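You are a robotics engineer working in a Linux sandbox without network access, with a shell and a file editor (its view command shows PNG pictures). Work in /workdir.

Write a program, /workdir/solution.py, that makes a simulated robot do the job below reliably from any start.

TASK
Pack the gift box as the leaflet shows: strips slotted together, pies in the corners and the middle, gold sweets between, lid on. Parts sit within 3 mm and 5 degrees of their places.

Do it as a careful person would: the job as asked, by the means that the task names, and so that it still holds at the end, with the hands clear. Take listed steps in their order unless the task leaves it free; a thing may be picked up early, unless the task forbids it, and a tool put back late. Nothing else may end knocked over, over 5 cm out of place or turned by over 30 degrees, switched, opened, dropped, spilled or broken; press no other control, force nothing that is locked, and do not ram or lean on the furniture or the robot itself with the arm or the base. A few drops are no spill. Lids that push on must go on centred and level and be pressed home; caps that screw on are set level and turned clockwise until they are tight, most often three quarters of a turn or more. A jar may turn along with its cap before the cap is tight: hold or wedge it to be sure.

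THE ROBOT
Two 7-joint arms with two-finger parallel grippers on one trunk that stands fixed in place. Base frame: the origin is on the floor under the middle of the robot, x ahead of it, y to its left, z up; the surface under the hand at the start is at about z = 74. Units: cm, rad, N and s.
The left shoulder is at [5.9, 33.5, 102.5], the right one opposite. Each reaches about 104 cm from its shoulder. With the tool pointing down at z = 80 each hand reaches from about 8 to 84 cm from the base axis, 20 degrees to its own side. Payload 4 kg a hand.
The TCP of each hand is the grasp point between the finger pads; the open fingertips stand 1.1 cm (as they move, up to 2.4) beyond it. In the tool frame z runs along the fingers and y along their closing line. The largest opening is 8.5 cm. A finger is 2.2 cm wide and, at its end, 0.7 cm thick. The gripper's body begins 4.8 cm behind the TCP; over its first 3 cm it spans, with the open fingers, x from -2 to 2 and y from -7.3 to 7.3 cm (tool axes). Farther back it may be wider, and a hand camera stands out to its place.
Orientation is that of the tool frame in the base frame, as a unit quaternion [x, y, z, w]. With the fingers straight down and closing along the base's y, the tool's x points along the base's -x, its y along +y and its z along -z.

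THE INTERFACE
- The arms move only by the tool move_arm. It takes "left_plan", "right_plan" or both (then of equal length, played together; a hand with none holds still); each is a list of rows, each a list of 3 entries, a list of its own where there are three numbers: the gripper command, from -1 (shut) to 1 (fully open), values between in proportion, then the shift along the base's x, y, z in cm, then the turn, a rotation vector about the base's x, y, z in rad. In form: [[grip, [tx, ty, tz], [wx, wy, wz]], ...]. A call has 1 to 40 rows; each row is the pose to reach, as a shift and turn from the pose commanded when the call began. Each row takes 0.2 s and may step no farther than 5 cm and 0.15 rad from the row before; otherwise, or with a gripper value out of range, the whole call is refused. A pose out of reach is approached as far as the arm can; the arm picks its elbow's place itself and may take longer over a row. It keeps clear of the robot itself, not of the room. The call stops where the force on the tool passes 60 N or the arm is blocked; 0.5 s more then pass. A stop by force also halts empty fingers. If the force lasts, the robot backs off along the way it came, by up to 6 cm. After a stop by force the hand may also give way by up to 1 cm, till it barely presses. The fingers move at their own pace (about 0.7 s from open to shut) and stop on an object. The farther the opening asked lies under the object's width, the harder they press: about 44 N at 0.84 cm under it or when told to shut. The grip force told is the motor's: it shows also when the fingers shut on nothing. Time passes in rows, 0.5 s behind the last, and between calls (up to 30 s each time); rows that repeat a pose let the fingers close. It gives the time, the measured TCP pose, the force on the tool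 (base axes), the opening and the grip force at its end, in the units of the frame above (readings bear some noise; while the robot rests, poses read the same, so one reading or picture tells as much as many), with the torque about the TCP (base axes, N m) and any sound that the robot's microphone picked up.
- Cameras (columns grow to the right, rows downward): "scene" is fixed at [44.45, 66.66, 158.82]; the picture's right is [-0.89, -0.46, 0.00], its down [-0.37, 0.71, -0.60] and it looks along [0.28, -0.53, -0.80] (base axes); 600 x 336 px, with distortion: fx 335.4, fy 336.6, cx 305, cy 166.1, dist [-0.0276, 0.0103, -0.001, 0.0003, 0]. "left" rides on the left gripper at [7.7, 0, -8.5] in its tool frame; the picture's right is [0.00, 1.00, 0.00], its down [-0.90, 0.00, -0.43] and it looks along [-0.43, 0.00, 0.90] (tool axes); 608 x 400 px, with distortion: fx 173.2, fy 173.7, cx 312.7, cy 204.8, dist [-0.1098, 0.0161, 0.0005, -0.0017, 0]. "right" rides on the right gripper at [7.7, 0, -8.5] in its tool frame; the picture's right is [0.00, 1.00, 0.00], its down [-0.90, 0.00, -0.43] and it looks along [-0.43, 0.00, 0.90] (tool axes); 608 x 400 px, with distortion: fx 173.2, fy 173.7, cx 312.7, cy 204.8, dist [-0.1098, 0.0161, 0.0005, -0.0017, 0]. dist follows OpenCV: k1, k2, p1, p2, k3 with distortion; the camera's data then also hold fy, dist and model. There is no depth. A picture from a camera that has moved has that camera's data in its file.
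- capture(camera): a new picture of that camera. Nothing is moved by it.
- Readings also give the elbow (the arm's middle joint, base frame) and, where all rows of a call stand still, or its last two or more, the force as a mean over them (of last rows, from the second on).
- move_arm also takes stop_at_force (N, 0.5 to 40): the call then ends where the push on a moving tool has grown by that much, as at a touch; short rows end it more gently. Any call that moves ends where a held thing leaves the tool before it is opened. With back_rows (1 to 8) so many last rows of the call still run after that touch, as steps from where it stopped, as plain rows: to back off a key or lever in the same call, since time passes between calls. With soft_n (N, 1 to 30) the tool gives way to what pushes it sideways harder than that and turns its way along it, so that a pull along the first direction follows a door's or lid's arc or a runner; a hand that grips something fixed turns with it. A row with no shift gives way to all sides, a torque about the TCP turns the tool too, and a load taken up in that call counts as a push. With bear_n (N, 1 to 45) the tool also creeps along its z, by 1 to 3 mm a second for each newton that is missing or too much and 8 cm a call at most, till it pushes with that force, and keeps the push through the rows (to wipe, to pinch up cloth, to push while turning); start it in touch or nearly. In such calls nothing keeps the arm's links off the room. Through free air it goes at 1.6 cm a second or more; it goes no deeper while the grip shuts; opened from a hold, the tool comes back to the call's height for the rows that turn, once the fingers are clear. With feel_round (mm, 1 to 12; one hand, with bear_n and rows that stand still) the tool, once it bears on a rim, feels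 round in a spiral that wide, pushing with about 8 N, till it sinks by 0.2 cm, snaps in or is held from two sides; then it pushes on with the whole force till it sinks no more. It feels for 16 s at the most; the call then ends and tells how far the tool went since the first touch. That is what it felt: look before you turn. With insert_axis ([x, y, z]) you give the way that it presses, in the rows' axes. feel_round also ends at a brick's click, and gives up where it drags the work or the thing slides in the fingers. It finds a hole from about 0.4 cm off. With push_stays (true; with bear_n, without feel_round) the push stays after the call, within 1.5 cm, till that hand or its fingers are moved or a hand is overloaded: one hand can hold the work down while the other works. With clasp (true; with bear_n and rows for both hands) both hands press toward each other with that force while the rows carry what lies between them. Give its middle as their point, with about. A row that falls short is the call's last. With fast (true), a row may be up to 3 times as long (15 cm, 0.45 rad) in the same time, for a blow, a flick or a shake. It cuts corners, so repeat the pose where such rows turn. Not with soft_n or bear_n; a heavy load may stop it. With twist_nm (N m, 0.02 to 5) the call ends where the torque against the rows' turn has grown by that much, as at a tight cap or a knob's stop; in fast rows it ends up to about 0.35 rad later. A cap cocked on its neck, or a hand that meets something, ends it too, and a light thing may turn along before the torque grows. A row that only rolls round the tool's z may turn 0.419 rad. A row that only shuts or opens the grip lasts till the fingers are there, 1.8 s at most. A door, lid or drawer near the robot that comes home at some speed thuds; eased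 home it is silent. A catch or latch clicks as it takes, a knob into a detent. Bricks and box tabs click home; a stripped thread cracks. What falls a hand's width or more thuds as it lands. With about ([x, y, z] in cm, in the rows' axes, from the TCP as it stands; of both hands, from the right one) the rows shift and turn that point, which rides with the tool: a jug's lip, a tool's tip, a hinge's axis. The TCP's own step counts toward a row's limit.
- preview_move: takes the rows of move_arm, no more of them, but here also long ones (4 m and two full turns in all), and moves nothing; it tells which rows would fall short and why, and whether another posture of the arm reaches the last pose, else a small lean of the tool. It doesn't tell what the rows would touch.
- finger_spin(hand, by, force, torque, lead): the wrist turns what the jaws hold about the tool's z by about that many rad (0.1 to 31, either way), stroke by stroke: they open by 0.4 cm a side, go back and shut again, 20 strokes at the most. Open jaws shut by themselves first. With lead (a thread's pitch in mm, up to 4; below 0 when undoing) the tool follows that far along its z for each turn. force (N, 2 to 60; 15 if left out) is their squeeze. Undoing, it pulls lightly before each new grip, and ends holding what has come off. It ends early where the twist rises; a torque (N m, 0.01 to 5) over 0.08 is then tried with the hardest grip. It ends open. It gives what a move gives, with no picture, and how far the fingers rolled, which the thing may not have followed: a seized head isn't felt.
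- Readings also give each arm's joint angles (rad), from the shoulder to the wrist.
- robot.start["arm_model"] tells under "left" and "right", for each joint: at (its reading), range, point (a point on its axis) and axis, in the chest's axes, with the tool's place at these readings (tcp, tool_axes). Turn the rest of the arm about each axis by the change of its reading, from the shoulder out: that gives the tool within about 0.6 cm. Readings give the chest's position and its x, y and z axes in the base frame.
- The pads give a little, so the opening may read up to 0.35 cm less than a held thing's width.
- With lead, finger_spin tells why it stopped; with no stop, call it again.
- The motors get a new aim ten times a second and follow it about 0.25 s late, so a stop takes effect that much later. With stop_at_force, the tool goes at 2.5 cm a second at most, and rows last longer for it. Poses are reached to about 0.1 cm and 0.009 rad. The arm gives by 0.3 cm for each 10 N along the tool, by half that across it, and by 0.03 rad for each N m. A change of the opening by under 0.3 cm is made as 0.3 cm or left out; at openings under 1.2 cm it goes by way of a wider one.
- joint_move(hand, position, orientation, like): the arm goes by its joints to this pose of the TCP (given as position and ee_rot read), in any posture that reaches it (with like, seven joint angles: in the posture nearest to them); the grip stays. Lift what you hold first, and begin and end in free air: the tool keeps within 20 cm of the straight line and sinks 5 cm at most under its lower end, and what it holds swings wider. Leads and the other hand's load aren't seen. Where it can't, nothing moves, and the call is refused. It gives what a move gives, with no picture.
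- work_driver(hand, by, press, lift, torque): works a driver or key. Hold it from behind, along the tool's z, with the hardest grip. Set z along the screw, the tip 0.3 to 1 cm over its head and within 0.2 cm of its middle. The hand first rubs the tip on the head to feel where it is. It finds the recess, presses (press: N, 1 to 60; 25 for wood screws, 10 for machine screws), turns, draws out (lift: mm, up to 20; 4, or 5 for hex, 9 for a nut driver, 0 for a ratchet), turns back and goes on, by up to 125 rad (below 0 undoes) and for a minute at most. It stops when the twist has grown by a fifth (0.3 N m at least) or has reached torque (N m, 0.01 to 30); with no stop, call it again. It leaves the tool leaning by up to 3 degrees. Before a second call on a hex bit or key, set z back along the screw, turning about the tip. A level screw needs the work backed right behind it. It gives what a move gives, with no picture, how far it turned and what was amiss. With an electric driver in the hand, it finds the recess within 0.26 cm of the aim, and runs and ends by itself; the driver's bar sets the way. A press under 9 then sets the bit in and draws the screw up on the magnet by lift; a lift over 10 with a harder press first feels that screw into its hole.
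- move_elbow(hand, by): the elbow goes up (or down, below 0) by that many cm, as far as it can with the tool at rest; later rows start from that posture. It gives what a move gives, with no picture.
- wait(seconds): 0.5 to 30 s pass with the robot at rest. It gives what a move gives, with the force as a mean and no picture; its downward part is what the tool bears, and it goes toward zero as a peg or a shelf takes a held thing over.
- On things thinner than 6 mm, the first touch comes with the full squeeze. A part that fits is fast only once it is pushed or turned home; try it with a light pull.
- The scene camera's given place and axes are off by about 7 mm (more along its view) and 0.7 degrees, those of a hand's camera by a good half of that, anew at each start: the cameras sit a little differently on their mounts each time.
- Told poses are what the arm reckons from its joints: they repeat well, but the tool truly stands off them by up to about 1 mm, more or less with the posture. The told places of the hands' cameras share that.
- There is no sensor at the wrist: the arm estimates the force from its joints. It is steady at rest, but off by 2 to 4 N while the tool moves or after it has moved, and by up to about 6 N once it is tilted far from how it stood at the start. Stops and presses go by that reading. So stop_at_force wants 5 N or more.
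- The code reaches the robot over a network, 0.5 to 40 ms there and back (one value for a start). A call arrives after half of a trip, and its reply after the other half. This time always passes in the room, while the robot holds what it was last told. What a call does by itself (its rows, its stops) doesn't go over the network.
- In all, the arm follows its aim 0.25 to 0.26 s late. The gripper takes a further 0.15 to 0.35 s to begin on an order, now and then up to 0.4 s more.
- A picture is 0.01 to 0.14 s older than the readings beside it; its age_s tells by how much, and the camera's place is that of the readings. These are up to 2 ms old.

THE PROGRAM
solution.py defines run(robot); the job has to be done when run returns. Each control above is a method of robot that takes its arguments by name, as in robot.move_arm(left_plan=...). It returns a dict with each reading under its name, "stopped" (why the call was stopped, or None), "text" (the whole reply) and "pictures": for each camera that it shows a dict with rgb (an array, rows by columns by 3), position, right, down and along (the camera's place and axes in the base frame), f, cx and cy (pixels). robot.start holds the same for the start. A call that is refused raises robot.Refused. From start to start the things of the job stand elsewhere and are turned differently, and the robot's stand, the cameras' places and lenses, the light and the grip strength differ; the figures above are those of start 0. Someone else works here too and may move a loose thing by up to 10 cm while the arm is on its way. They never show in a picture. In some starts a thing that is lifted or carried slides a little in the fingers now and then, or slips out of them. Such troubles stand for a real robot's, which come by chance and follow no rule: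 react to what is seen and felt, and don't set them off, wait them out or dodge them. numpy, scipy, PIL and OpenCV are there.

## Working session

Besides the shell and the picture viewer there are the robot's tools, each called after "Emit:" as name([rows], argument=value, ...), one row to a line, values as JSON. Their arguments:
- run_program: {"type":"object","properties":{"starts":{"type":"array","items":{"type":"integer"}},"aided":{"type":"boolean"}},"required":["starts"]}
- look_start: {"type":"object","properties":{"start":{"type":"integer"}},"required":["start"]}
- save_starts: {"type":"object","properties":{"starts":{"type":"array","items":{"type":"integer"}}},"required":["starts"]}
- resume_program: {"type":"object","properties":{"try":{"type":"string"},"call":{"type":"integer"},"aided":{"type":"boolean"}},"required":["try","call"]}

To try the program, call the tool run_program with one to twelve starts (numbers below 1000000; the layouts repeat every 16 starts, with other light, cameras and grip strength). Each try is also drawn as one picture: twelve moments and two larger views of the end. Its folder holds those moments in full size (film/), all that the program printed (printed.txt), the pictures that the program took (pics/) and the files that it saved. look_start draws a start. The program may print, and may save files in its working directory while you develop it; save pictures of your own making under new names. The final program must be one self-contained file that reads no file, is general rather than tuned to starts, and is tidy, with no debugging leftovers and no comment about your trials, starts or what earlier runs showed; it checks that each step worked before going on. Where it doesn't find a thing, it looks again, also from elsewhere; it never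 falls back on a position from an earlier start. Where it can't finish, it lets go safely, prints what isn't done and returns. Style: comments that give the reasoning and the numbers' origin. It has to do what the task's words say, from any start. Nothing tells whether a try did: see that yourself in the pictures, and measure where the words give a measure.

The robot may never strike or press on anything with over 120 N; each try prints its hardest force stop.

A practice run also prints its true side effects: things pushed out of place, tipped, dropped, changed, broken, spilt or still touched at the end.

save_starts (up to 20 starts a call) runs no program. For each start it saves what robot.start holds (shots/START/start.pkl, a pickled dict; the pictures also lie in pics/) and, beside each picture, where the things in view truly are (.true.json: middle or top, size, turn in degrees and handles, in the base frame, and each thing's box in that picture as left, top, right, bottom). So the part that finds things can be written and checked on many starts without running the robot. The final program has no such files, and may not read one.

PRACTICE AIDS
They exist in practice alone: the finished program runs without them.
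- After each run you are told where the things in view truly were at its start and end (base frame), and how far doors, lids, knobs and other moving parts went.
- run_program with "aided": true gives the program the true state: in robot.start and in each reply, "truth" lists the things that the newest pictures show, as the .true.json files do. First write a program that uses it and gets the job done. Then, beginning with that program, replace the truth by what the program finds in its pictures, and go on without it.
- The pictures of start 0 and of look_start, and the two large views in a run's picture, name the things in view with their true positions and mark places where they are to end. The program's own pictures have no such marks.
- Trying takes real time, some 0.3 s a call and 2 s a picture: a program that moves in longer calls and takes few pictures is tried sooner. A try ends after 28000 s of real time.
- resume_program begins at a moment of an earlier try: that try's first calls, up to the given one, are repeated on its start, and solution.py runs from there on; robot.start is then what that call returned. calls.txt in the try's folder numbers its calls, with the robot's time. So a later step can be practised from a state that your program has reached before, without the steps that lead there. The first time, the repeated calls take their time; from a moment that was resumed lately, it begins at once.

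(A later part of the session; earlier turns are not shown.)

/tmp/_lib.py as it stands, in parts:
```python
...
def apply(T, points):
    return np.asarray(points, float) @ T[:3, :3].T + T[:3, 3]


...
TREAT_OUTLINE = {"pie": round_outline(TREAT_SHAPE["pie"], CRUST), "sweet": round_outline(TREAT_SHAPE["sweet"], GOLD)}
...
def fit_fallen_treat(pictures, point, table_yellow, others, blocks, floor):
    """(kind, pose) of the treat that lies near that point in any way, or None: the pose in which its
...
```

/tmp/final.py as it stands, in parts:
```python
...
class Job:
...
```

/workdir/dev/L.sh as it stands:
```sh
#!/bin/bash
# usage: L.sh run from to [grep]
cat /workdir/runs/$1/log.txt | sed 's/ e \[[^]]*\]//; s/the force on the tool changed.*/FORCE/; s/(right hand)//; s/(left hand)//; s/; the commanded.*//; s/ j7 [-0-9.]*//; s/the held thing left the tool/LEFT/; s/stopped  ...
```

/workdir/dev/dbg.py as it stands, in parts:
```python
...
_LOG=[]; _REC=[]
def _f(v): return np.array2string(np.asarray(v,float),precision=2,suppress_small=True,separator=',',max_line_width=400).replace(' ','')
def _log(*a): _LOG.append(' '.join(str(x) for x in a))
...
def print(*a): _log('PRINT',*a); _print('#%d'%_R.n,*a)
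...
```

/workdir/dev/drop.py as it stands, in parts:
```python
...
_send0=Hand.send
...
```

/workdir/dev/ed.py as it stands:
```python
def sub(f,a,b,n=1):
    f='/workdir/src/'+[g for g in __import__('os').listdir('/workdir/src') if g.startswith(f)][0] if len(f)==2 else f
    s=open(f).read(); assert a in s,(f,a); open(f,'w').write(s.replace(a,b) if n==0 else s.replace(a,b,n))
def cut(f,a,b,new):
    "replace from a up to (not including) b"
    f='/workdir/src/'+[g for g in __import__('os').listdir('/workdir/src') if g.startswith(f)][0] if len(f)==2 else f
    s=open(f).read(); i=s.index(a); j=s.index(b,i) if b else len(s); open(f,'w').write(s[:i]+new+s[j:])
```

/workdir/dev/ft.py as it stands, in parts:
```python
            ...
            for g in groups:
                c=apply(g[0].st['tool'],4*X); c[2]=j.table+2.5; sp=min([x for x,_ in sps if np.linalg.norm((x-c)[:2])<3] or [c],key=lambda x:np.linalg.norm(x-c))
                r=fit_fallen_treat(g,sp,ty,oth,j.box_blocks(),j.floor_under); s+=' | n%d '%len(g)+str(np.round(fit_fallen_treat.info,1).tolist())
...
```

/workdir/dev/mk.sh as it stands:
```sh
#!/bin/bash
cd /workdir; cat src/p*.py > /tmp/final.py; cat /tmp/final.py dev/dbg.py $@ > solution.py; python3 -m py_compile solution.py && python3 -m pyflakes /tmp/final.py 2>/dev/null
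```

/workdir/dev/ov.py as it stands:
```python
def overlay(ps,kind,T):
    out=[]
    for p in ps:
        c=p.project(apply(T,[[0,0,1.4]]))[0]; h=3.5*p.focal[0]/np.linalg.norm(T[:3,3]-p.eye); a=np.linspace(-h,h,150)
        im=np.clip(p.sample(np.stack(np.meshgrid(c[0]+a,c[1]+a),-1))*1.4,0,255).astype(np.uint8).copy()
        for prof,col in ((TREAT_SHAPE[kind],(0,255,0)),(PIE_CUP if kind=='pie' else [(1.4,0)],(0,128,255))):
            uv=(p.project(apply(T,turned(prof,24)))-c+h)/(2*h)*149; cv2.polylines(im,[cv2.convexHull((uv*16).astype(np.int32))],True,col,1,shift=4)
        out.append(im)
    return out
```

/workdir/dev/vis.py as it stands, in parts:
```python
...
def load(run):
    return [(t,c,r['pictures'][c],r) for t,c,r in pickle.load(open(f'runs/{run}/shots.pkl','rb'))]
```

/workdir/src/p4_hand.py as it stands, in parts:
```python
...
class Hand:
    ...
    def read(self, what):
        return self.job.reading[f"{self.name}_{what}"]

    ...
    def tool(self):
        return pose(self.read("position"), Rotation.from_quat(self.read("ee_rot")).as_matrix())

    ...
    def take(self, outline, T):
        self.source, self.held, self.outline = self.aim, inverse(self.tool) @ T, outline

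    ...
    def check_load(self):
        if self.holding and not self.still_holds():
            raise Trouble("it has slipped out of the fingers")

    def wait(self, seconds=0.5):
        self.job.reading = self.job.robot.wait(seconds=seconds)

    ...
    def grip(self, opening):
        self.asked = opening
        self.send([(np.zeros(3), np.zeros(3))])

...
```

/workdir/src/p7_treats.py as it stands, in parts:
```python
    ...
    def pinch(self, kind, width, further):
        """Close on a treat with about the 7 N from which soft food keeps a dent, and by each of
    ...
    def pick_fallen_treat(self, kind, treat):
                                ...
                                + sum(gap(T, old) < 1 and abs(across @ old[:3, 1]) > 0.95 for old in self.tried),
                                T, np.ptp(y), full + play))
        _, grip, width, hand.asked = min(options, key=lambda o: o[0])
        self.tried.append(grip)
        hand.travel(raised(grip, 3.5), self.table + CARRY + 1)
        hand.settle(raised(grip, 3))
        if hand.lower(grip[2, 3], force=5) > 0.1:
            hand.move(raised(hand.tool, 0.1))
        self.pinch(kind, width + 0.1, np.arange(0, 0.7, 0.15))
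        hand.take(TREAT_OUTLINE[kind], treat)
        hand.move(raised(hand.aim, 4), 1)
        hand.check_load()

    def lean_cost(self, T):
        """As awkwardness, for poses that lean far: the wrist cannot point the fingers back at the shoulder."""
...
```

View /tmp/m.png

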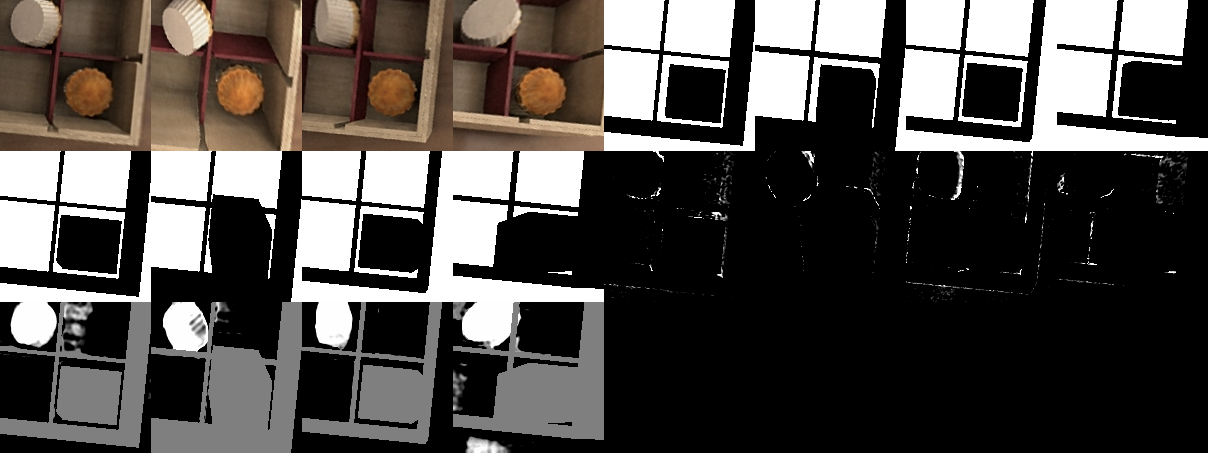

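```bash
cd /workdir && sed -i 's/np.linalg.norm((x-c)\[:2\])<3\]/np.linalg.norm((x-c)[:2])<6]/' dev/ft.py && K="183 202 221" python3 dev/ft.py runs/031_start25 -a 2>&1 | cut -c1-260; python3 dev/state.py 031_start25 166; echo '_DROPS[:]=[None]; _run=_treats' > /tmp/x.py; dev/mk.sh /tmp/state.py dev/drop.py /tmp/x.py
```

```text
25 #183 e pie tilt 139 spots 0.16/0.2 0.06/31.1 0.06/13.8 | n4 [-7.5, 5.7, 137.0, 72.7, 0.0] pie est 137 err [-0.04, 0.11, -0.05]
25 #202 e pie tilt 139 spots 0.15/0.9 0.07/32.3 0.07/35.8 | n4 [-5.4, 5.7, 138.1, 73.6, 0.0] pie est 138 err [0.04, 0.04, -0.03]
25 #221 e pie tilt 139 spots 0.15/0.9 0.07/32.0 0.06/36.1 | n4 [-5.4, 5.7, 138.2, 73.6, 0.0] pie est 138 err [0.03, 0.08, -0.05]
```

Emit:
resume_program(try="031_start25", call=277, aided=true)

```text
start 25: the program ran to its end; ended at 630 s after 190 calls; force stops 0; side effects: none; picture: runs/033_start25/film.png
truly, at the start (base frame, cm): wooden gift box middle [59.1, 19.6, 76.1], turned -96.0 degrees; slotted card strip middle [45.5, 41.1, 75.7], turned -67.0 degrees; slotted card strip middle [48.8, 42.5, 75.7], turned -67.0 degrees; slotted card strip middle [52.1, 43.9, 75.7], turned -67.0 degrees; slotted card strip middle [55.4, 45.4, 75.7], turned -67.0 degrees; little pie middle [41.6, -10.9, 76.2], turned -48.0 degrees; foil wrapped sweet middle [56.6, -16.9, 76.1], turned -11.0 degrees; little pie middle [46.4, -16.3, 76.2], turned 26.0 degrees; foil wrapped sweet middle [52.4, -1.3, 76.1], turned 63.0 degrees; little pie middle [51.2, -21.7, 76.2], turned 100.0 degrees; foil wrapped sweet middle [57.2, -6.7, 76.1], turned 137.0 degrees; little pie middle [47.0, -6.1, 76.2], turned 174.0 degrees; foil wrapped sweet middle [61.9, -12.1, 76.1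], turned -149.0 degrees; little pie middle [51.8, -11.5, 76.2], turned -112.0 degrees; gift box lid middle [71.5, 45.0, 75.5], turned -96.0 degrees; slate board middle [51.8, -11.5, 74.4], turned -48.0 degrees
truly, at the end (base frame, cm): wooden gift box middle [42.3, 16.2, 76.1], turned -96.0 degrees; slotted card strip middle [45.1, 16.0, 75.6], turned -96.0 degrees; slotted card strip middle [39.6, 16.5, 75.6], turned -96.0 degrees; slotted card strip middle [42.0, 13.4, 75.6], turned 174.0 degrees; slotted card strip middle [42.6, 19.1, 75.6], turned 174.0 degrees; little pie middle [47.3, 10.0, 75.9], turned -73.0 degrees; foil wrapped sweet middle [56.6, -16.9, 76.1], turned -11.0 degrees; little pie middle [46.4, -16.3, 76.2], turned 26.0 degrees; foil wrapped sweet middle [52.4, -1.3, 76.1], turned 63.0 degrees; little pie middle [51.2, -21.7, 76.2], turned 100.0 degrees; foil wrapped sweet middle [57.2, -6.7, 76.1], turned 137.0 degrees; little pie middle [48.6, 21.3, 75.9], turned 174.0 degrees; foil wrapped sweet middle [61.9, -12.1, 76.1], turned -149.0 degrees; little pie middle [47.8, -2.5, 76.1], turned 33.0 degrees; gift box lid middle [71.5, 45.0, 75.5], turned -96.0 degrees; slate board middle [51.8, -11.5, 74.4], turned -48.0 degrees
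#26   pie box [0.6, 0.9, 2.3] tilt 139 est 130 err 0.19
#47 a pie: it has slipped out of the fingers
#77   pie box [0.7, 0.9, 2.2] tilt 140 est 138 err 0.10
#98 a pie: it has slipped out of the fingers
#127   pie box [0.4, 0.8, 2.2] tilt 142 est 139 err 0.14
#142 a pie: it has slipped out of the fingers
#171   pie box [0.3, 0.9, 2.2] tilt 142 est 140 err 0.06
#190 a pie: it has slipped out of the fingers
Traceback (most recent call last):
  File "solution.py", line 1928, in run
    try: _run(_R)
         ~~~~^^^^
  File "solution.py", line 1990, in _treats
    if not cell.centred: _ARMED[:]=[1]; job.attempt('a '+cell.kind,lambda: job.fill(cell),4)
                                        ~~~~~~~~~~~^^^^^^^^^^^^^^^^^^^^^^^^^^^^^^^^^^^^^^^^^
  File "solution.py", line 1824, in attempt
    raise Trouble(f"gave up on {what}")
<run_path>.Trouble: gave up on a pie

calls 190 real 505
```

```bash
cd /workdir && W=130 dev/L.sh 033_start25 26 48 | head -40; W=130 dev/L.sh 033_start25 127 143 | head -30; cat dev/see.py
```

```text
PRINT   pie box [0.6, 0.9, 2.3] tilt 139 est 130 err 0.19
  INFO [-5.27,5.93,130.02,74.38,0.19]
>> pick_fallen_treat #26
   #27 t421 r 2 [0.,0.,0.98] -> [40.05,-0.28,84.48] w5.20/5.21 g0.0 F [-0.5,-1.4,0.1] 
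   #28 t424 r 10 [2.7,17.89,0.] -> [42.67,17.59,84.46] w5.20/5.21 g0.1 F [-1.4,-0.7,1.9] 
   #29 t425 r 2 [0.01,0.,-1.84] -> [42.78,17.6,82.62] w5.20/5.21 g0.1 F [-0.9,-1.3,-0.3] 
   #30 t425 r 1 [-0.01,0.,-0.5] -> [42.69,17.56,82.12] w5.20/5.21 g0.2 F [-0.9,-1.2,-1.] 
   #31 t428 r 12 [-0.,-0.,-3.] -> [42.7,17.58,79.08] w5.20/5.21 g0.1 F [0.,-0.3,-0.9] 
   #32 t429 r 1 [0.,0.,0.] -> [42.75,17.62,79.13] w3.84/3.81 g0.0 F [-0.4,-0.4,-0.9] 
   #33 t430 r 1 [0.,0.,0.] -> [42.75,17.62,79.13] w3.64/3.81 g0.0 F [-0.4,-0.5,-0.9] 
   #37 t434 r 1 [0.,0.,0.] -> [42.75,17.62,79.13] w4.29/4.28 g0.1 F [-0.2,-0.4,-1.] 
   #38 t435 r 1 [0.,0.,0.] -> [42.75,17.61,79.14] w3.69/3.72 g0.0 F [-0.4,-0.8,-0.6] 
   #39 t437 r 1 [0.,0.,0.] -> [42.74,17.62,79.22] w3.49/3.44 g0.9 F [-0.5,-1.2,0.7] 
   #43 t441 r 5 [0.,0.,4.] -> [42.74,17.59,81.37] w3.49/3.39 g0.0 F [-1.3,-1.4,-0.2] @ 3 : LEFT
  INHAND little pie [0.61,-0.04,5.15] tilt 140 turn 54.0
  FIT still_holds pie n1 s0.02 [42.95,16.13,79.2] step [-0.14,0.01,-0.02,,0.] E [0.15,0.97,-4.35] tilt 140 
PRINT a pie: it has slipped out of the fingers
   #48 t445 r 1 [0.,0.,0.] -> [42.74,17.58,81.35] w3.79/3.81 g0.0 F [-1.1,-1.1,0.1] 
PRINT   pie box [0.4, 0.8, 2.2] tilt 142 est 139 err 0.14
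  INFO [-8.95,5.05,139.11,73.68,-0.17]
>> pick_fallen_treat #127
   #128 t544 r 2 [0.,0.,0.99] -> [39.43,-1.18,84.44] w5.22/5.21 g0.1 F [0.3,-0.8,-0.9] 
   #129 t546 r 6 [3.59,18.45,0.01] -> [43.,17.32,84.42] w5.22/5.21 g0.1 F [-0.2,-0.8,0.2] 
   #130 t547 r 2 [0.,-0.01,-1.83] -> [42.96,17.26,82.63] w5.22/5.21 g0.0 F [-0.8,-0.4,2.1] 
   #131 t547 r 1 [0.01,0.,-0.5] -> [43.08,17.28,82.2] w5.22/5.21 g0.1 F [0.,0.5,1.2] 
   #132 t551 r 13 [-0.,-0.,-3.02] -> [43.04,17.27,79.12] w5.22/5.21 g0.2 F [-0.2,0.1,0.4] 
   #133 t552 r 1 [0.,0.,0.] -> [43.04,17.26,79.1] w3.75/3.81 g0.2 F [-0.4,0.2,0.8] 
   #134 t553 r 1 [0.,0.,0.] -> [43.05,17.27,79.17] w3.55/3.56 g0.6 F [0.2,0.,2.5] 
   #138 t558 r 5 [0.,0.,4.] -> [43.01,17.27,83.18] w3.55/3.47 g0.0 F [-1.8,0.2,-1.1] 
  INHAND little pie [-0.35,-0.1,6.91] tilt 142 turn 56.0
  FIT still_holds pie n0 s0.00 [42.69,16.25,81.13] step [0.,,0.,0.,0.] E [0.01,0.85,-6.28] tilt 142 
PRINT a pie: it has slipped out of the fingers
   #143 t562 r 1 [0.,0.,0.] -> [43.02,17.25,83.11] w3.87/3.89 g0.0 F [-1.8,0.2,-1.1] 
exec(open('/workdir/dev/rp.py').read())
S=shots(sys.argv[1]); print(sorted(S))
tiles([S[min(j for j in S if j>=int(k))].rgb[::-1,::-1][:,54:-54] for k in sys.argv[2:]],3)
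```

```bash
cd /workdir && python3 - <<'E'
exec(open('dev/ed.py').read())
sub('p7','''        self.pinch(kind, width + 0.1, np.arange(0, 0.7, 0.15))
''','''        self.pinch(kind, width + 0.1, np.arange(0, 0.7, 0.15))
        for _ in range(2):  # a pie's slanting sides want more than the newton that holds it upright
            if hand.read("grasp_force") < 2:
                hand.grip(hand.asked - 0.3)
                hand.wait()
''')
E
dev/mk.sh /tmp/state.py dev/drop.py /tmp/x.py
```

```text
(no output)
```

Emit:
resume_program(try="031_start25", call=277, aided=true)

```text
start 25: the program ran to its end; ended at 565 s after 144 calls; force stops 0; side effects: none; picture: runs/034_start25/film.png
truly, at the start (base frame, cm): wooden gift box middle [59.1, 19.6, 76.1], turned -96.0 degrees; slotted card strip middle [45.5, 41.1, 75.7], turned -67.0 degrees; slotted card strip middle [48.8, 42.5, 75.7], turned -67.0 degrees; slotted card strip middle [52.1, 43.9, 75.7], turned -67.0 degrees; slotted card strip middle [55.4, 45.4, 75.7], turned -67.0 degrees; little pie middle [41.6, -10.9, 76.2], turned -48.0 degrees; foil wrapped sweet middle [56.6, -16.9, 76.1], turned -11.0 degrees; little pie middle [46.4, -16.3, 76.2], turned 26.0 degrees; foil wrapped sweet middle [52.4, -1.3, 76.1], turned 63.0 degrees; little pie middle [51.2, -21.7, 76.2], turned 100.0 degrees; foil wrapped sweet middle [57.2, -6.7, 76.1], turned 137.0 degrees; little pie middle [47.0, -6.1, 76.2], turned 174.0 degrees; foil wrapped sweet middle [61.9, -12.1, 76.1], turned -149.0 degrees; little pie middle [51.8, -11.5, 76.2], turned -112.0 degrees; gift box lid middle [71.5, 45.0, 75.5], turned -96.0 degrees; slate board middle [51.8, -11.5, 74.4], turned -48.0 degrees
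truly, at the end (base frame, cm): wooden gift box middle [42.3, 16.2, 76.1], turned -96.0 degrees; slotted card strip middle [45.2, 16.0, 75.6], turned -96.0 degrees; slotted card strip middle [39.6, 16.5, 75.6], turned -96.0 degrees; slotted card strip middle [42.1, 13.4, 75.6], turned 174.0 degrees; slotted card strip middle [42.7, 19.1, 75.6], turned 174.0 degrees; little pie middle [47.4, 10.0, 75.9], turned -73.0 degrees; little pie middle [37.5, 22.5, 75.9], turned 22.0 degrees; foil wrapped sweet middle [52.4, -1.3, 76.1], turned 63.0 degrees; little pie middle [48.6, 21.3, 75.9], turned 174.0 degrees; little pie middle [43.0, 17.0, 75.8], turned 64.0 degrees; gift box lid middle [71.5, 45.0, 75.5], turned -96.0 degrees; strip rest middle [50.7, 43.3, 74.7], turned -65.0 degrees; slate board middle [51.8, -11.5, 74.4], turned -48.0 degrees
#26   pie box [0.6, 0.9, 2.3] tilt 139 est 132 err 0.18
#57 a pie: it has slipped out of the fingers
#101   none
calls 144 real 369
```

```bash
cd /workdir && W=130 dev/L.sh 034_start25 31 102 | grep -v -E 'w8.50' | head -50; python3 dev/see.py 034_start25 56 62 78 80 82 143 >/dev/null
```

```text
   #31 t430 r 13 [-0.,-0.,-3.01] -> [42.73,17.64,79.18] w5.19/5.21 g0.1 F [-1.6,-0.6,0.8] 
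   #32 t431 r 1 [0.,0.,0.] -> [42.73,17.63,79.19] w3.87/3.89 g0.0 F [-1.6,-0.5,0.4] 
   #33 t432 r 1 [0.,0.,0.] -> [42.73,17.62,79.2] w3.67/3.61 g0.1 F [-1.7,-1.1,0.6] 
   #37 t436 r 1 [0.,0.,0.] -> [42.73,17.62,79.2] w4.32/4.31 g0.1 F [-1.6,-0.5,0.4] 
   #38 t438 r 1 [0.,0.,0.] -> [42.75,17.61,79.17] w3.72/3.72 g0.0 F [-1.1,-0.2,0.5] 
   #39 t438 r 1 [0.,0.,0.] -> [42.75,17.61,79.16] w3.52/3.72 g0.1 F [-1.,-0.4,0.6] 
   #43 t443 r 1 [0.,0.,0.] -> [42.75,17.61,79.17] w4.17/4.20 g0.1 F [-1.2,-0.2,0.6] 
   #44 t444 r 1 [0.,0.,0.] -> [42.75,17.6,79.18] w3.57/3.64 g0.2 F [-1.1,-0.7,0.9] 
   #45 t445 r 1 [0.,0.,0.] -> [42.72,17.54,79.15] w3.37/3.39 g0.2 F [-1.2,-0.5,1.3] @ 1 : LEFT
   #49 t450 r 1 [0.,0.,0.] -> [42.67,17.5,79.09] w3.07/3.11 g0.1 F [-1.5,-0.1,0.8] @ 1 : LEFT
   #51 t453 r 1 [0.,0.,0.] -> [42.66,17.5,79.13] w2.77/2.83 g0.3 F [-1.6,-0.1,1.1] @ 1 : LEFT
   #53 t456 r 5 [0.,0.,4.] -> [42.73,17.48,83.17] w2.77/2.83 g0.0 F [0.,0.9,-0.1] 
  INHAND wooden gift box [0.84,1.07,7.02] tilt 0 turn -96.0
  FIT still_holds pie n0 s0.00 [43.05,16.28,81.13] step [0.,,0.,0.,0.] E [-0.05,0.72,-6.68] tilt 166 
PRINT a pie: it has slipped out of the fingers
   #58 t460 r 1 [0.,0.,0.] -> [42.7,17.49,83.12] w3.23/3.25 g0.1 F [0.2,0.7,0.1] 
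   #59 t460 r 1 [0.,0.,0.34] -> [42.65,17.58,83.46] w3.23/3.25 g0.0 F [-0.1,0.7,0.8] 
>> mend_treats #59
>> take_stock #59
  FIT treat_in pie n60 s1.00 [48.62,21.42,74.48] step [0.09,0.11,,0.,-0.23] E [-0.02,-0.12,0.07] tilt 0 
  FIT treat_in pie n54 s0.90 [47.41,10.1,74.48] step [0.02,,0.,0.,-0.17] E [-0.01,-0.1,0.07] tilt 0 
PRINT   none
>> centre_treat #101
```

View /tmp/m.png

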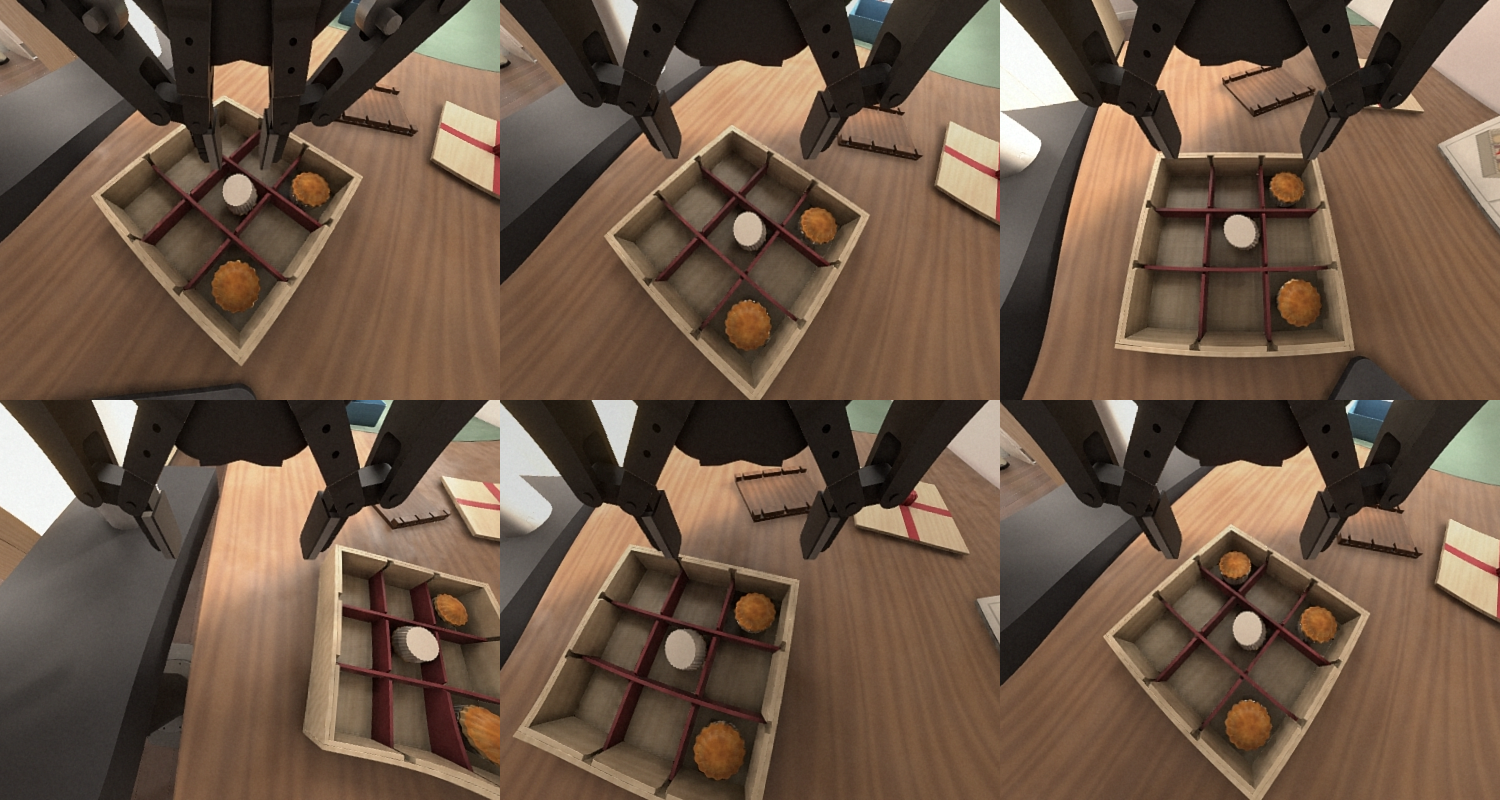

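```bash
cd /workdir && grep -- '->' runs/029_start25/printed.txt | cut -c1-120; grep INFO runs/034_start25/log.txt; python3 dev/ft.py runs/034_start25 -a 2>&1 | cut -c1-260; grep -h -E 'slipped' runs/0{24,25,26,28,30}*/printed.txt | cut -c1-80
```

```text
#24   -> pie hand in box [6.01,-12.27] lies [4.69,-14.27,1.82] tilt 80
#49   -> pie hand in box [4.12,-11.59] lies [5.52,-13.48,1.92] tilt 80
  INFO [-4.98,6.01,131.57,74.64,0.18]
25 #26 e pie tilt 139 spots 0.47/0.6 0.19/14.3 0.16/35.8 | n4 [-5.6, 6.0, 130.6, 74.3, 0.1] pie est 131 err [-0.05, 0.16, 0.0]
25 #101 e pie tilt 166 spots 0.41/1.7 0.24/39.3 0.18/39.9 | n5 [-9.6, 2.9, 167.7, 73.7, -0.5] | n3 [-10.3, 6.2, 142.9, 72.7, -1.0] | n3 [-7.9, -2.5, 134.2, 72.7, -1.0]
#135 a pie: it has slipped out of the fingers
#105 a strip: it has slipped out of the fingers
#71 a strip: it has slipped out of the fingers
#277 a sweet: it has slipped out of the fingers
#68 a strip: it has slipped out of the fingers
#311 a sweet: it has slipped out of the fingers
#379 a sweet: it has slipped out of the fingers
```

```bash
cd /workdir && tail -3 runs/029_start25/calls.txt | cut -c1-100; grep -E 'calls' runs/029_start25/printed.txt; python3 dev/state.py 029_start25 23; echo '_DROPS[:]=[None]; _run=_treats' > /tmp/x.py; dev/mk.sh /tmp/state.py dev/drop.py /tmp/x.py; python3 - <<'E'
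import pickle,zlib,base64
exec(open('/workdir/runs/029_start25/state23.py').read())
st=pickle.loads(zlib.decompress(base64.b64decode(_ST))); print(st['job']['lost_at'],st['job'].keys(), len(st['job']['treats']))
E
```

```text
182 269.1 s move_arm
183 270.0 s move_arm
184 270.0 s capture
calls 73 real 164
[[-7.36936515e-01  6.75956945e-01  2.60396718e-03  4.74953354e+01]
 [-6.75960980e-01 -7.36936541e-01 -1.13524730e-03  3.76665806e+00]
 [ 1.15158027e-03 -2.59678540e-03  9.99995965e-01  7.91298566e+01]
 [ 0.00000000e+00  0.00000000e+00  0.00000000e+00  1.00000000e+00]] dict_keys(['table', 'box', 'lid', 'slate', 'rack', 'strips', 'treats', 'seated', 'lost_at', 'taken_from', 'tried', 'yellow', 'firmness', 'watched', 'closed']) 8
```

Emit:
resume_program(try="029_start25", call=134, aided=true)

```text
start 25: the program ran to its end; ended at 365 s after 114 calls; force stops 0; side effects: gift pie3 broken; picture: runs/035_start25/film.png
truly, at the start (base frame, cm): wooden gift box middle [59.1, 19.6, 76.1], turned -96.0 degrees; slotted card strip middle [45.5, 41.1, 75.7], turned -67.0 degrees; slotted card strip middle [48.8, 42.5, 75.7], turned -67.0 degrees; slotted card strip middle [52.1, 43.9, 75.7], turned -67.0 degrees; slotted card strip middle [55.4, 45.4, 75.7], turned -67.0 degrees; little pie middle [41.6, -10.9, 76.2], turned -48.0 degrees; foil wrapped sweet middle [56.6, -16.9, 76.1], turned -11.0 degrees; little pie middle [46.4, -16.3, 76.2], turned 26.0 degrees; foil wrapped sweet middle [52.4, -1.3, 76.1], turned 63.0 degrees; little pie middle [51.2, -21.7, 76.2], turned 100.0 degrees; foil wrapped sweet middle [57.2, -6.7, 76.1], turned 137.0 degrees; little pie middle [47.0, -6.1, 76.2], turned 174.0 degrees; foil wrapped sweet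 middle [61.9, -12.1, 76.1], turned -149.0 degrees; little pie middle [51.8, -11.5, 76.2], turned -112.0 degrees; gift box lid middle [71.5, 45.0, 75.5], turned -96.0 degrees; slate board middle [51.8, -11.5, 74.4], turned -48.0 degrees
truly, at the end (base frame, cm): wooden gift box middle [42.3, 16.2, 76.1], turned -96.0 degrees; slotted card strip middle [45.1, 15.9, 75.6], turned -96.0 degrees; slotted card strip middle [39.6, 16.5, 75.6], turned -96.0 degrees; slotted card strip middle [42.0, 13.4, 75.6], turned 174.0 degrees; slotted card strip middle [42.6, 19.0, 75.6], turned 174.0 degrees; little pie middle [41.6, -10.9, 76.2], turned -48.0 degrees; foil wrapped sweet middle [56.6, -16.9, 76.1], turned -11.0 degrees; little pie middle [46.4, -16.3, 76.2], turned 26.0 degrees; foil wrapped sweet middle [52.4, -1.3, 76.1], turned 63.0 degrees; little pie middle [51.2, -21.7, 76.2], turned 100.0 degrees; foil wrapped sweet middle [57.2, -6.7, 76.1], turned 137.0 degrees; little pie middle [48.6, 21.3, 75.9], turned 132.0 degrees; foil wrapped sweet middle [61.9, -12.1, 76.1], turned -149.0 degrees; little pie middle [51.8, -11.5, 76.2], turned -112.0 degrees; gift box lid middle [71.5, 45.0, 75.5], turned -96.0 degrees; strip rest middle [50.7, 43.3, 74.7], turned -65.0 degrees
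#28   pie box [4.7, -14.4, 1.8] tilt 80 est 76 err 0.14
#77   pie box [7.4, -23.4, 2.2] tilt 0 est 0 err 0.10
calls 114 real 294
```

```bash
cd /workdir && W=130 dev/L.sh 035_start25 30 52 | head -40; python3 - <<'E'
import pickle
rec=pickle.load(open('/workdir/runs/035_start25/rec.pkl','rb'))
print([(i,round(o['right_grip_width'],2),round(o['right_grasp_force'],1)) for i,(n,k,o) in enumerate(rec) if o.get('right_grasp_force',0)>0.3])
E
cat dev/pinch.py | head -20; ls runs/035_start25
```

```text
   #30 t252 r 10 [6.51,17.01,0.] -> [45.02,2.25,84.46] w5.00/5.01 g0.1 F [-2.3,-1.3,-0.4] 
   #31 t253 r 2 [0.01,-0.01,-3.47] -> [45.09,2.19,81.] w5.00/5.01 g0.0 F [-2.1,-1.5,-0.9] 
   #32 t254 r 1 [-0.01,0.01,-0.5] -> [45.08,2.21,80.46] w5.00/5.01 g0.1 F [-2.4,-2.1,-1.1] 
   #33 t257 r 12 [-0.,-0.,-2.99] -> [45.12,2.19,77.52] w5.00/5.01 g0.0 F [-0.9,-1.5,0.1] 
   #34 t258 r 1 [0.,0.,0.] -> [45.09,2.22,77.51] w3.85/3.89 g0.3 F [-1.2,-1.4,-0.2] 
   #35 t259 r 1 [0.,0.,0.] -> [45.09,2.23,77.49] w3.65/3.75 g2.5 F [-1.4,-1.3,-0.3] @ 1 : LEFT
   #39 t263 r 1 [0.,0.,0.] -> [45.06,2.21,77.56] w3.35/3.00 g16.0 F [-2.4,-1.6,2.7] 
   #41 t266 r 1 [0.,0.,0.] -> [45.09,2.24,77.5] w3.05/4.03 g0.5 F [-1.4,-1.6,-0.2] 
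   #43 t269 r 5 [0.,0.,4.] -> [45.06,2.13,81.53] w3.05/3.11 g1.7 F [-0.6,-1.2,-0.5] 
>> stand_up #43
   #44 t273 r 3 [0.,0.,2.98] -> [45.09,2.26,84.51] w3.05/3.11 g1.5 F [-2.,-0.3,-1.] 
   #45 t276 r 13 [2.23,-9.,-0.01] -> [47.26,-6.81,84.45] w3.05/3.11 g2.0 F [-1.8,1.1,-0.3] 
   #46 t277 r 2 [0.01,0.01,-2.74] -> [47.28,-6.79,81.68] w3.05/3.11 g1.9 F [-1.4,0.6,0.1] 
   #47 t280 r 12 [-0.,-0.,-2.99] -> [47.31,-6.75,78.79] w3.05/3.11 g1.6 F [-0.4,0.1,1.4] 
   #48 t282 r 1 [0.,0.,0.] -> [47.32,-6.75,78.79] w4.31/4.31 g0.0 F [-0.4,0.,1.2] 
   #49 t283 r 5 [0.,0.,5.] -> [47.37,-6.79,83.77] w4.31/4.31 g0.0 F [0.3,0.3,-0.1] 
>> take_stock #49
   #50 t284 r 2 [0.,0.,1.74] -> [47.32,-6.79,85.51] w8.50/8.51 g0.1 F [1.,0.4,0.6] 
   #51 t287 r 11 [-7.2,26.37,-0.51] -> [40.1,19.58,84.92] w8.50/8.51 g0.0 F [-1.4,-0.7,-0.8] 
[(35, 3.75, 2.5), (36, 3.67, 1.3), (37, 3.67, 1.1), (38, 3.67, 1.1), (39, 3.0, 16.0), (40, 3.44, 0.9), (41, 4.03, 0.5), (42, 3.16, 2.4), (43, 3.11, 1.7), (44, 3.11, 1.5), (45, 3.11, 2.0), (46, 3.11, 1.9), (47, 3.11, 1.6), (98, 3.61, 0.6), (99, 3.61, 0.7), (100, 3.61, 0.7), (101, 3.61, 0.4), (103, 3.56, 0.4), (105, 3.56, 0.5), (107, 3.56, 0.8)]
import sys,pickle,numpy as np
for run in sys.argv[1:]:
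    rec=pickle.load(open(f'{run}/rec.pkl','rb')); out=[]
    for i,(nm,k,o) in enumerate(rec[:-3]):
        if nm=='move_arm' and 'right_plan' in k and rec[i+1][0]=='wait' and rec[i+3][0]=='wait':
            ask=(k['right_plan'][-1][0]+1)*4.25
            if 3.5<ask<3.85: out.append('%.2f:%s'%(ask,'/'.join('%.1f'%rec[j][2]['right_grasp_force'] for j in range(i,i+4)))+'@%.2f'%rec[i+3][2]['right_grip_width'])
    print(run[5:],' '.join(out))
calls.txt
film
film.png
log.txt
looks.pkl
pics
printed.txt
rec.pkl
solution.py
```

```bash
cd /workdir && python3 - <<'E'
exec(open('dev/ed.py').read())
cut('p7','''        for _ in range(2):  # a pie's slanting''','''        hand.take(TREAT_OUTLINE[kind], treat)''','')
E
for f in runs/0{24,25,26,28,30}*/log.txt; do if grep -q slipped $f; then echo $f; grep -B7 'slipped' $f | grep -E '^ +#[0-9]+ t' | tail -3 | sed 's/ e \[[^]]*\]//; s/; the commanded.*//; s/ j7 [-0-9.]*//; s/the held thing left the tool.*/LEFT/; s/ F \[[^]]*\]//' | cut -c1-120; fi; done
```

```text
runs/028_start42/log.txt
   #131 t213 r 3 [0.,0.,4.42] -> [57.52,-17.96,82.61] w3.68/3.60 g0.2 stopped in row 3 (right hand): LEFT
runs/028_start45/log.txt
   #103 t169 l 3 [0.,0.,1.5] -> [66.55,36.94,79.57] w0.00/0.28 g18.6 
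   #104 t170 l 3 [0.,0.,3.14] -> [66.52,36.83,82.73] w0.00/0.28 g18.2 
   #105 t172 l 13 [-15.92,-26.07,-0.01] -> [59.46,25.27,82.75] w0.00/0.00 g16.7 stopped in row 6 (left hand): LEFT
runs/030_start41/log.txt
   #69 t122 l 5 [-0.,-0.,-1.99] -> [48.77,42.38,77.97] w2.20/2.24 g0.1 
   #70 t124 l 1 [0.,0.,0.] -> [48.77,42.38,77.96] w0.00/0.29 g26.5 
   #71 t125 l 3 [0.,0.,1.5] -> [48.71,42.39,79.48] w0.00/0.00 g23.1 stopped in row 3 (left hand): LEFT
runs/030_start54/log.txt
   #273 t396 r 14 [-25.9,28.29,-0.01] -> [63.31,1.39,81.79] w3.31/3.29 g0.1 stopped in row 7 (right hand): LEFT
runs/030_start59/log.txt
   #68 t100 l 3 [0.,0.,3.07] -> [60.93,22.19,82.61] w0.00/0.00 g32.1 stopped in row 3 (left hand): LEFT
   #307 t416 r 3 [0.,0.,4.42] -> [76.83,-36.17,81.77] w3.31/3.17 g0.0 stopped in row 3 (right hand): LEFT
   #375 t509 r 16 [-21.91,39.15,-0.03] -> [68.71,-30.83,81.83] w3.31/3.31 g0.0 stopped in row 6 (right hand): LEFT
```

```bash
cd /workdir && cat src/p8_lid.py
```

```text
    # -- Lid

    def knob_grip(self):
        """The most upright grip on the knob that is in reach, the camera on top where it leans."""
        hand = self.left
        for pitch in np.arange(0, 76, 2.5) * DEG:
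            # The lowest corner of a fingertip stays 0.45 cm over the lid.
            height = 0.45 + tip_length(2 * KNOB_RADIUS) * np.cos(pitch) + 1.1 * np.sin(pitch)
            back = (height - KNOB_HEIGHT / 2) * np.tan(pitch) * 0.5
            point = self.lid[:3, 3] + height * Z - min(back, 0.8) * along(hand.azimuth(self.lid[:3, 3]))
            grip = hand.twisted(point, np.pi, -pitch)
            if hand.stretch(raised(grip, 5)) < REACH[1] + pitch:
                break
        return grip

    def see_lid(self):
        """Measure the lid from two sides; after a fall it may lie on something, and aslant."""
        hand = self.left
        near = (self.lid if self.lost_at is None else self.lost_at)[:3, 3]

        def find(picture, half):
            guesses = [f for z in (LID_TOP, 2.8, BOX_RIM + LID_PLATE) for f in find_lid(picture, near, half, self.table + z)[:2]]
            return trusted(sorted((Fit(lid_outline, f.T, [picture], (1, 1, 2, 2, 2, 1), 1.2) for f in guesses),
                                  key=lambda f: -f.count), 90)

        T = self.seek("the lid", hand, near, find).T
        views = [self.look_at(hand, T[:3, 3], 14, twist * DEG) for twist in (45, 135)]
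        fit = trusted([Fit(lid_outline, T, views, (1, 1, 2, 2, 2, 1), 1.0)])
        if not fit:
            raise Trouble("the lid does not stay in one place")
        self.lid, self.lost_at = fit.T, None

    def lid_sits(self):
        """Riding on one wall, the lid would stand 0.3 cm high in the middle and lean by 2 degrees."""
        T = inverse(self.box) @ self.lid
        return abs(T[2, 3] - LID_PLATE) < 0.2 and np.hypot(*T[:2, 2]) < 1 * DEG and gap(self.lid, self.box) < 2

    def pick_lid(self):
        hand = self.left
        hand.asked = 6.5
        grip = inverse(self.lid) @ self.knob_grip()
        hand.travel(hand.drawn_in(raised(self.lid @ grip, 4.5)), self.table + CARRY + 2)
        fit = trusted([Fit(lid_outline, self.lid, [self.look(hand)], reach=1.0)], 80)
        if not fit:
            self.lost_at = self.lid
            raise Trouble("the lid is no longer where it was")
        self.lid = fit.T
        hand.settle(raised(self.lid @ grip, 2.5))
        if hand.lower((self.lid @ grip)[2, 3], step=0.4) > 0.3:
            self.lost_at = self.lid
            raise Trouble("the fingers met something over the knob")
        hand.grip(0)
        if abs(hand.opening - 2 * KNOB_RADIUS) > 0.4:
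            self.lost_at = self.lid
            raise Trouble("the fingers missed the knob")
        hand.take(lid_outline, self.lid)

    def post_watch(self):
        """The lid will hide the box from its own hand's camera, so the right one watches from
        27 cm to the side; its picture is widest along the fingers' closing line."""
        hand, options = self.right, []
        self.park(self.left)
        for angle, flip in itertools.product(np.array([-90, -120, -60]) * DEG, (1, -1)):
            yaw = angle + flip * np.pi / 2
            T = tool_pose(self.box[:3, 3] + 27 * along(angle) + 7 * along(yaw) + 15 * Z, yaw)
            options.append((hand.awkwardness(T) + abs(angle + np.pi / 2) + max(0, self.ground.right_edge + 12 - T[1, 3]), T))
        hand.asked = 0
        hand.travel(min(options, key=lambda o: o[0])[1], self.table + 14)
        if not self.see_box(self.left, self.look_at(self.left, self.box[:3, 3], 11, 120 * DEG)):
            raise Trouble("the box has been moved")
        self.watched = self.watch_box(self.box)

    def watch_box(self, guess, blocks=()):
        """Where the right hand's camera sees the box."""
        picture = self.look(self.right)
        fits = [Fit(box_outline, guess, [picture], reach=0.4, blocks=blocks)]
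        if not trusted(fits, 50):
            fits = [Fit(box_outline, at_height(f.T, guess[2, 3]), [picture], reach=0.8, blocks=blocks)
                    for f in find_box(picture, guess[:3, 3], 24, self.table)]
        fit = trusted(fits, 50)
        if not fit:
            raise Trouble("the box is not to be seen")
        return squared(fit.T, heading(guess[:3, 0]))

    def place_lid(self):
        hand = self.left
        # Of the lid's four turns, one that keeps a leaning wrist on its own side of the box.
        seats = [flat(0, 0, LID_PLATE, k * np.pi / 2) for k in range(4)]
        seat = min(seats, key=lambda T: hand.awkwardness(self.box @ T @ inverse(hand.held))
                   + max(0, (self.box @ T @ inverse(hand.held))[1, 2]))
        goal = raised(self.box @ seat @ inverse(hand.held), 5)
        hand.move(hand.drawn_in(at_height(hand.aim, max(goal[2, 3] - 2.5, hand.aim[2, 3] + 2)), 73), 2)
        # Straight back first: the leaflet stands beside the lid's way to the box.
        hand.move(pose([min(hand.aim[0, 3], goal[0, 3] + 8), *hand.aim[1:3, 3]], hand.aim[:3, :3]), 3)
        hand.move(goal, 3)
        seen = self.watch_box(self.watched, [block([-9.2, -9.2, -1.2], [9.2, 9.2, 2], hand.tool @ hand.held)])
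        if gap(seen, self.watched) > 0.15:
            self.box, self.watched = seen @ inverse(self.watched) @ self.box, seen
        for _ in range(2):
            fit = Fit(lid_outline, hand.tool @ hand.held, [self.look(hand)], FREE, 1.0)
            hand.check_load()
            if not trusted([fit], 60):
                raise Trouble("the lid is not in the fingers as it was")
            hand.held = inverse(hand.tool) @ fit.T
            goal = self.box @ seat @ inverse(hand.held)
            hand.settle(raised(goal, 1.2), 2)
        if hand.lower(goal[2, 3] - 0.15, force=8, step=0.2) > 0.5:  # the plug, 0.6 cm deep, rides on the rim
            hand.send([(np.zeros(3), np.zeros(3))] * 2, bear_n=6, feel_round=3, insert_axis=[0, 0, -1])
            hand.aim = hand.tool
        hand.release(5.5)
        self.lid = self.box @ seat
        hand.move(raised(hand.aim, 5), 2)

    def close_box(self):
        hand = self.left
        if self.lost_at is not None:
            self.see_lid()
        if not (hand.holding or self.lid_sits()):
            self.pick_lid()
        if hand.holding:
            self.place_lid()
            self.see_lid()
        if not self.lid_sits():
            raise Trouble("the lid does not sit in the box")
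```

```bash
cd /workdir && cat > dev/drop2.py <<'E'

# test harness for whole runs: _PLAN gives how many drops of each kind, _FAR their range of carried distance
_PLAN={'strip':1,'pie':1,'sweet':2,'lid':1}; _FAR=(2,28)
_S={'n':{},'left':None}
_take0=Hand.take; _send0=Hand.send
def _take(self,outline,T):
    import sys
    _take0(self,outline,T); _S['left']=None
    if 'rng' not in _S:
        g=_S['rng']=np.random.default_rng(int(abs(sum(_R.start['left_position']))*1000+_R.start['pictures']['left']['f']*100))
        _S['which']={k:set(g.choice({'strip':4,'pie':5,'sweet':4,'lid':1}[k],v,replace=False)) for k,v in _PLAN.items()}
    if sys._getframe(1).f_code.co_name not in('pick_strip','pick_treat','pick_lid'): return
    k={strip_outline:'strip',lid_outline:'lid',TREAT_OUTLINE['pie']:'pie',TREAT_OUTLINE['sweet']:'sweet'}[outline]
    n=_S['n'][k]=_S['n'].get(k,-1)+1
    if n in _S['which'][k]: _S['left']=_S['d']=_S['rng'].uniform(*_FAR); _S['kind']=k
def _send(self,steps,**o):
    if _S['left'] is not None and self.holding and not o:
        L=np.hypot(*steps[-1][0][:2])
        if L>_S['left']:
            k=[np.hypot(*s[:2])>=_S['left'] for s,w in steps].index(True); _S['left']=None
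            g0=2*self.asked/8.5-1; g1=2*(self.opening+.8)/8.5-1
            steps=steps[:k+1]+[steps[k]]*2
            self.job.reading=self.job.robot.move_arm(**{self.name+'_plan':[[float(g1 if i>=k-1 else g0),s.tolist(),w.tolist()] for i,(s,w) in enumerate(steps)]})
            self.aim=self.tool; self.wait(1.0); _send0(self,[(np.zeros(3),np.zeros(3))])
            _R.capture(camera='scene'); nm={'strip':'card'}.get(_S['kind'],_S['kind']); ts=[t for t in _R.last_truth if nm in t['name']]
            _R.capture(camera=self.name); ts+=[t for t in _R.last_truth if nm in t['name']]
            t=min(ts,key=lambda t:np.linalg.norm(t['centre'][:2]-self.tool[:2,3]),default=None)
            print('DROP',_S['kind'],'%.0f'%_S['d'],t and (_f(t['centre']),int(t['tilt'])))
            self.check_load(); return 'left the tool'
        _S['left']-=L
    return _send0(self,steps,**o)
Hand.send=_send; Hand.take=_take
_sft=Job.seek_fallen_treat
def _sf(self):
    r=_sft(self)
    if r:
        ts=[t for n,k,o in _REC[-10:] for t in o.get('truth') or [] if 'pie' in t['name'] or 'sweet' in t['name']]; c=apply(r[1],1.33*Z)
        t=min(ts,key=lambda t:np.linalg.norm(t['centre']-c))
        print(' ',r[0],'%d/%.0f e%.1f'%(t['tilt'],np.degrees(np.arccos(r[1][2,2])),np.linalg.norm(t['centre']-c)))
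        _log('  INFO',_f(fit_fallen_treat.info),_f(t['centre']))
    else: print('  none')
    return r
Job.seek_fallen_treat=_sf
_print1=print
def print(*a): (_log('PRINT',*a) if 'slipped' in str(a[0]) and any('DROP' in l for l in _LOG[-9:]) else _print1(*a))
E
grep -n 'take(' src/*.py; dev/mk.sh dev/drop2.py
```

```text
src/p4_hand.py:69:    def take(self, outline, T):
src/p6_strips.py:71:        hand.take(strip_outline, hand.tool @ pose(T[:3, 3] * [1, 0, 1], np.c_[x, y, np.cross(x, y)]))
src/p6_strips.py:159:            hand.take(strip_outline, strip)
src/p7_treats.py:43:        hand.take(TREAT_OUTLINE[kind], fit.T)
src/p7_treats.py:182:        hand.take(TREAT_OUTLINE[kind], treat)
src/p8_lid.py:56:        hand.take(lid_outline, self.lid)
```

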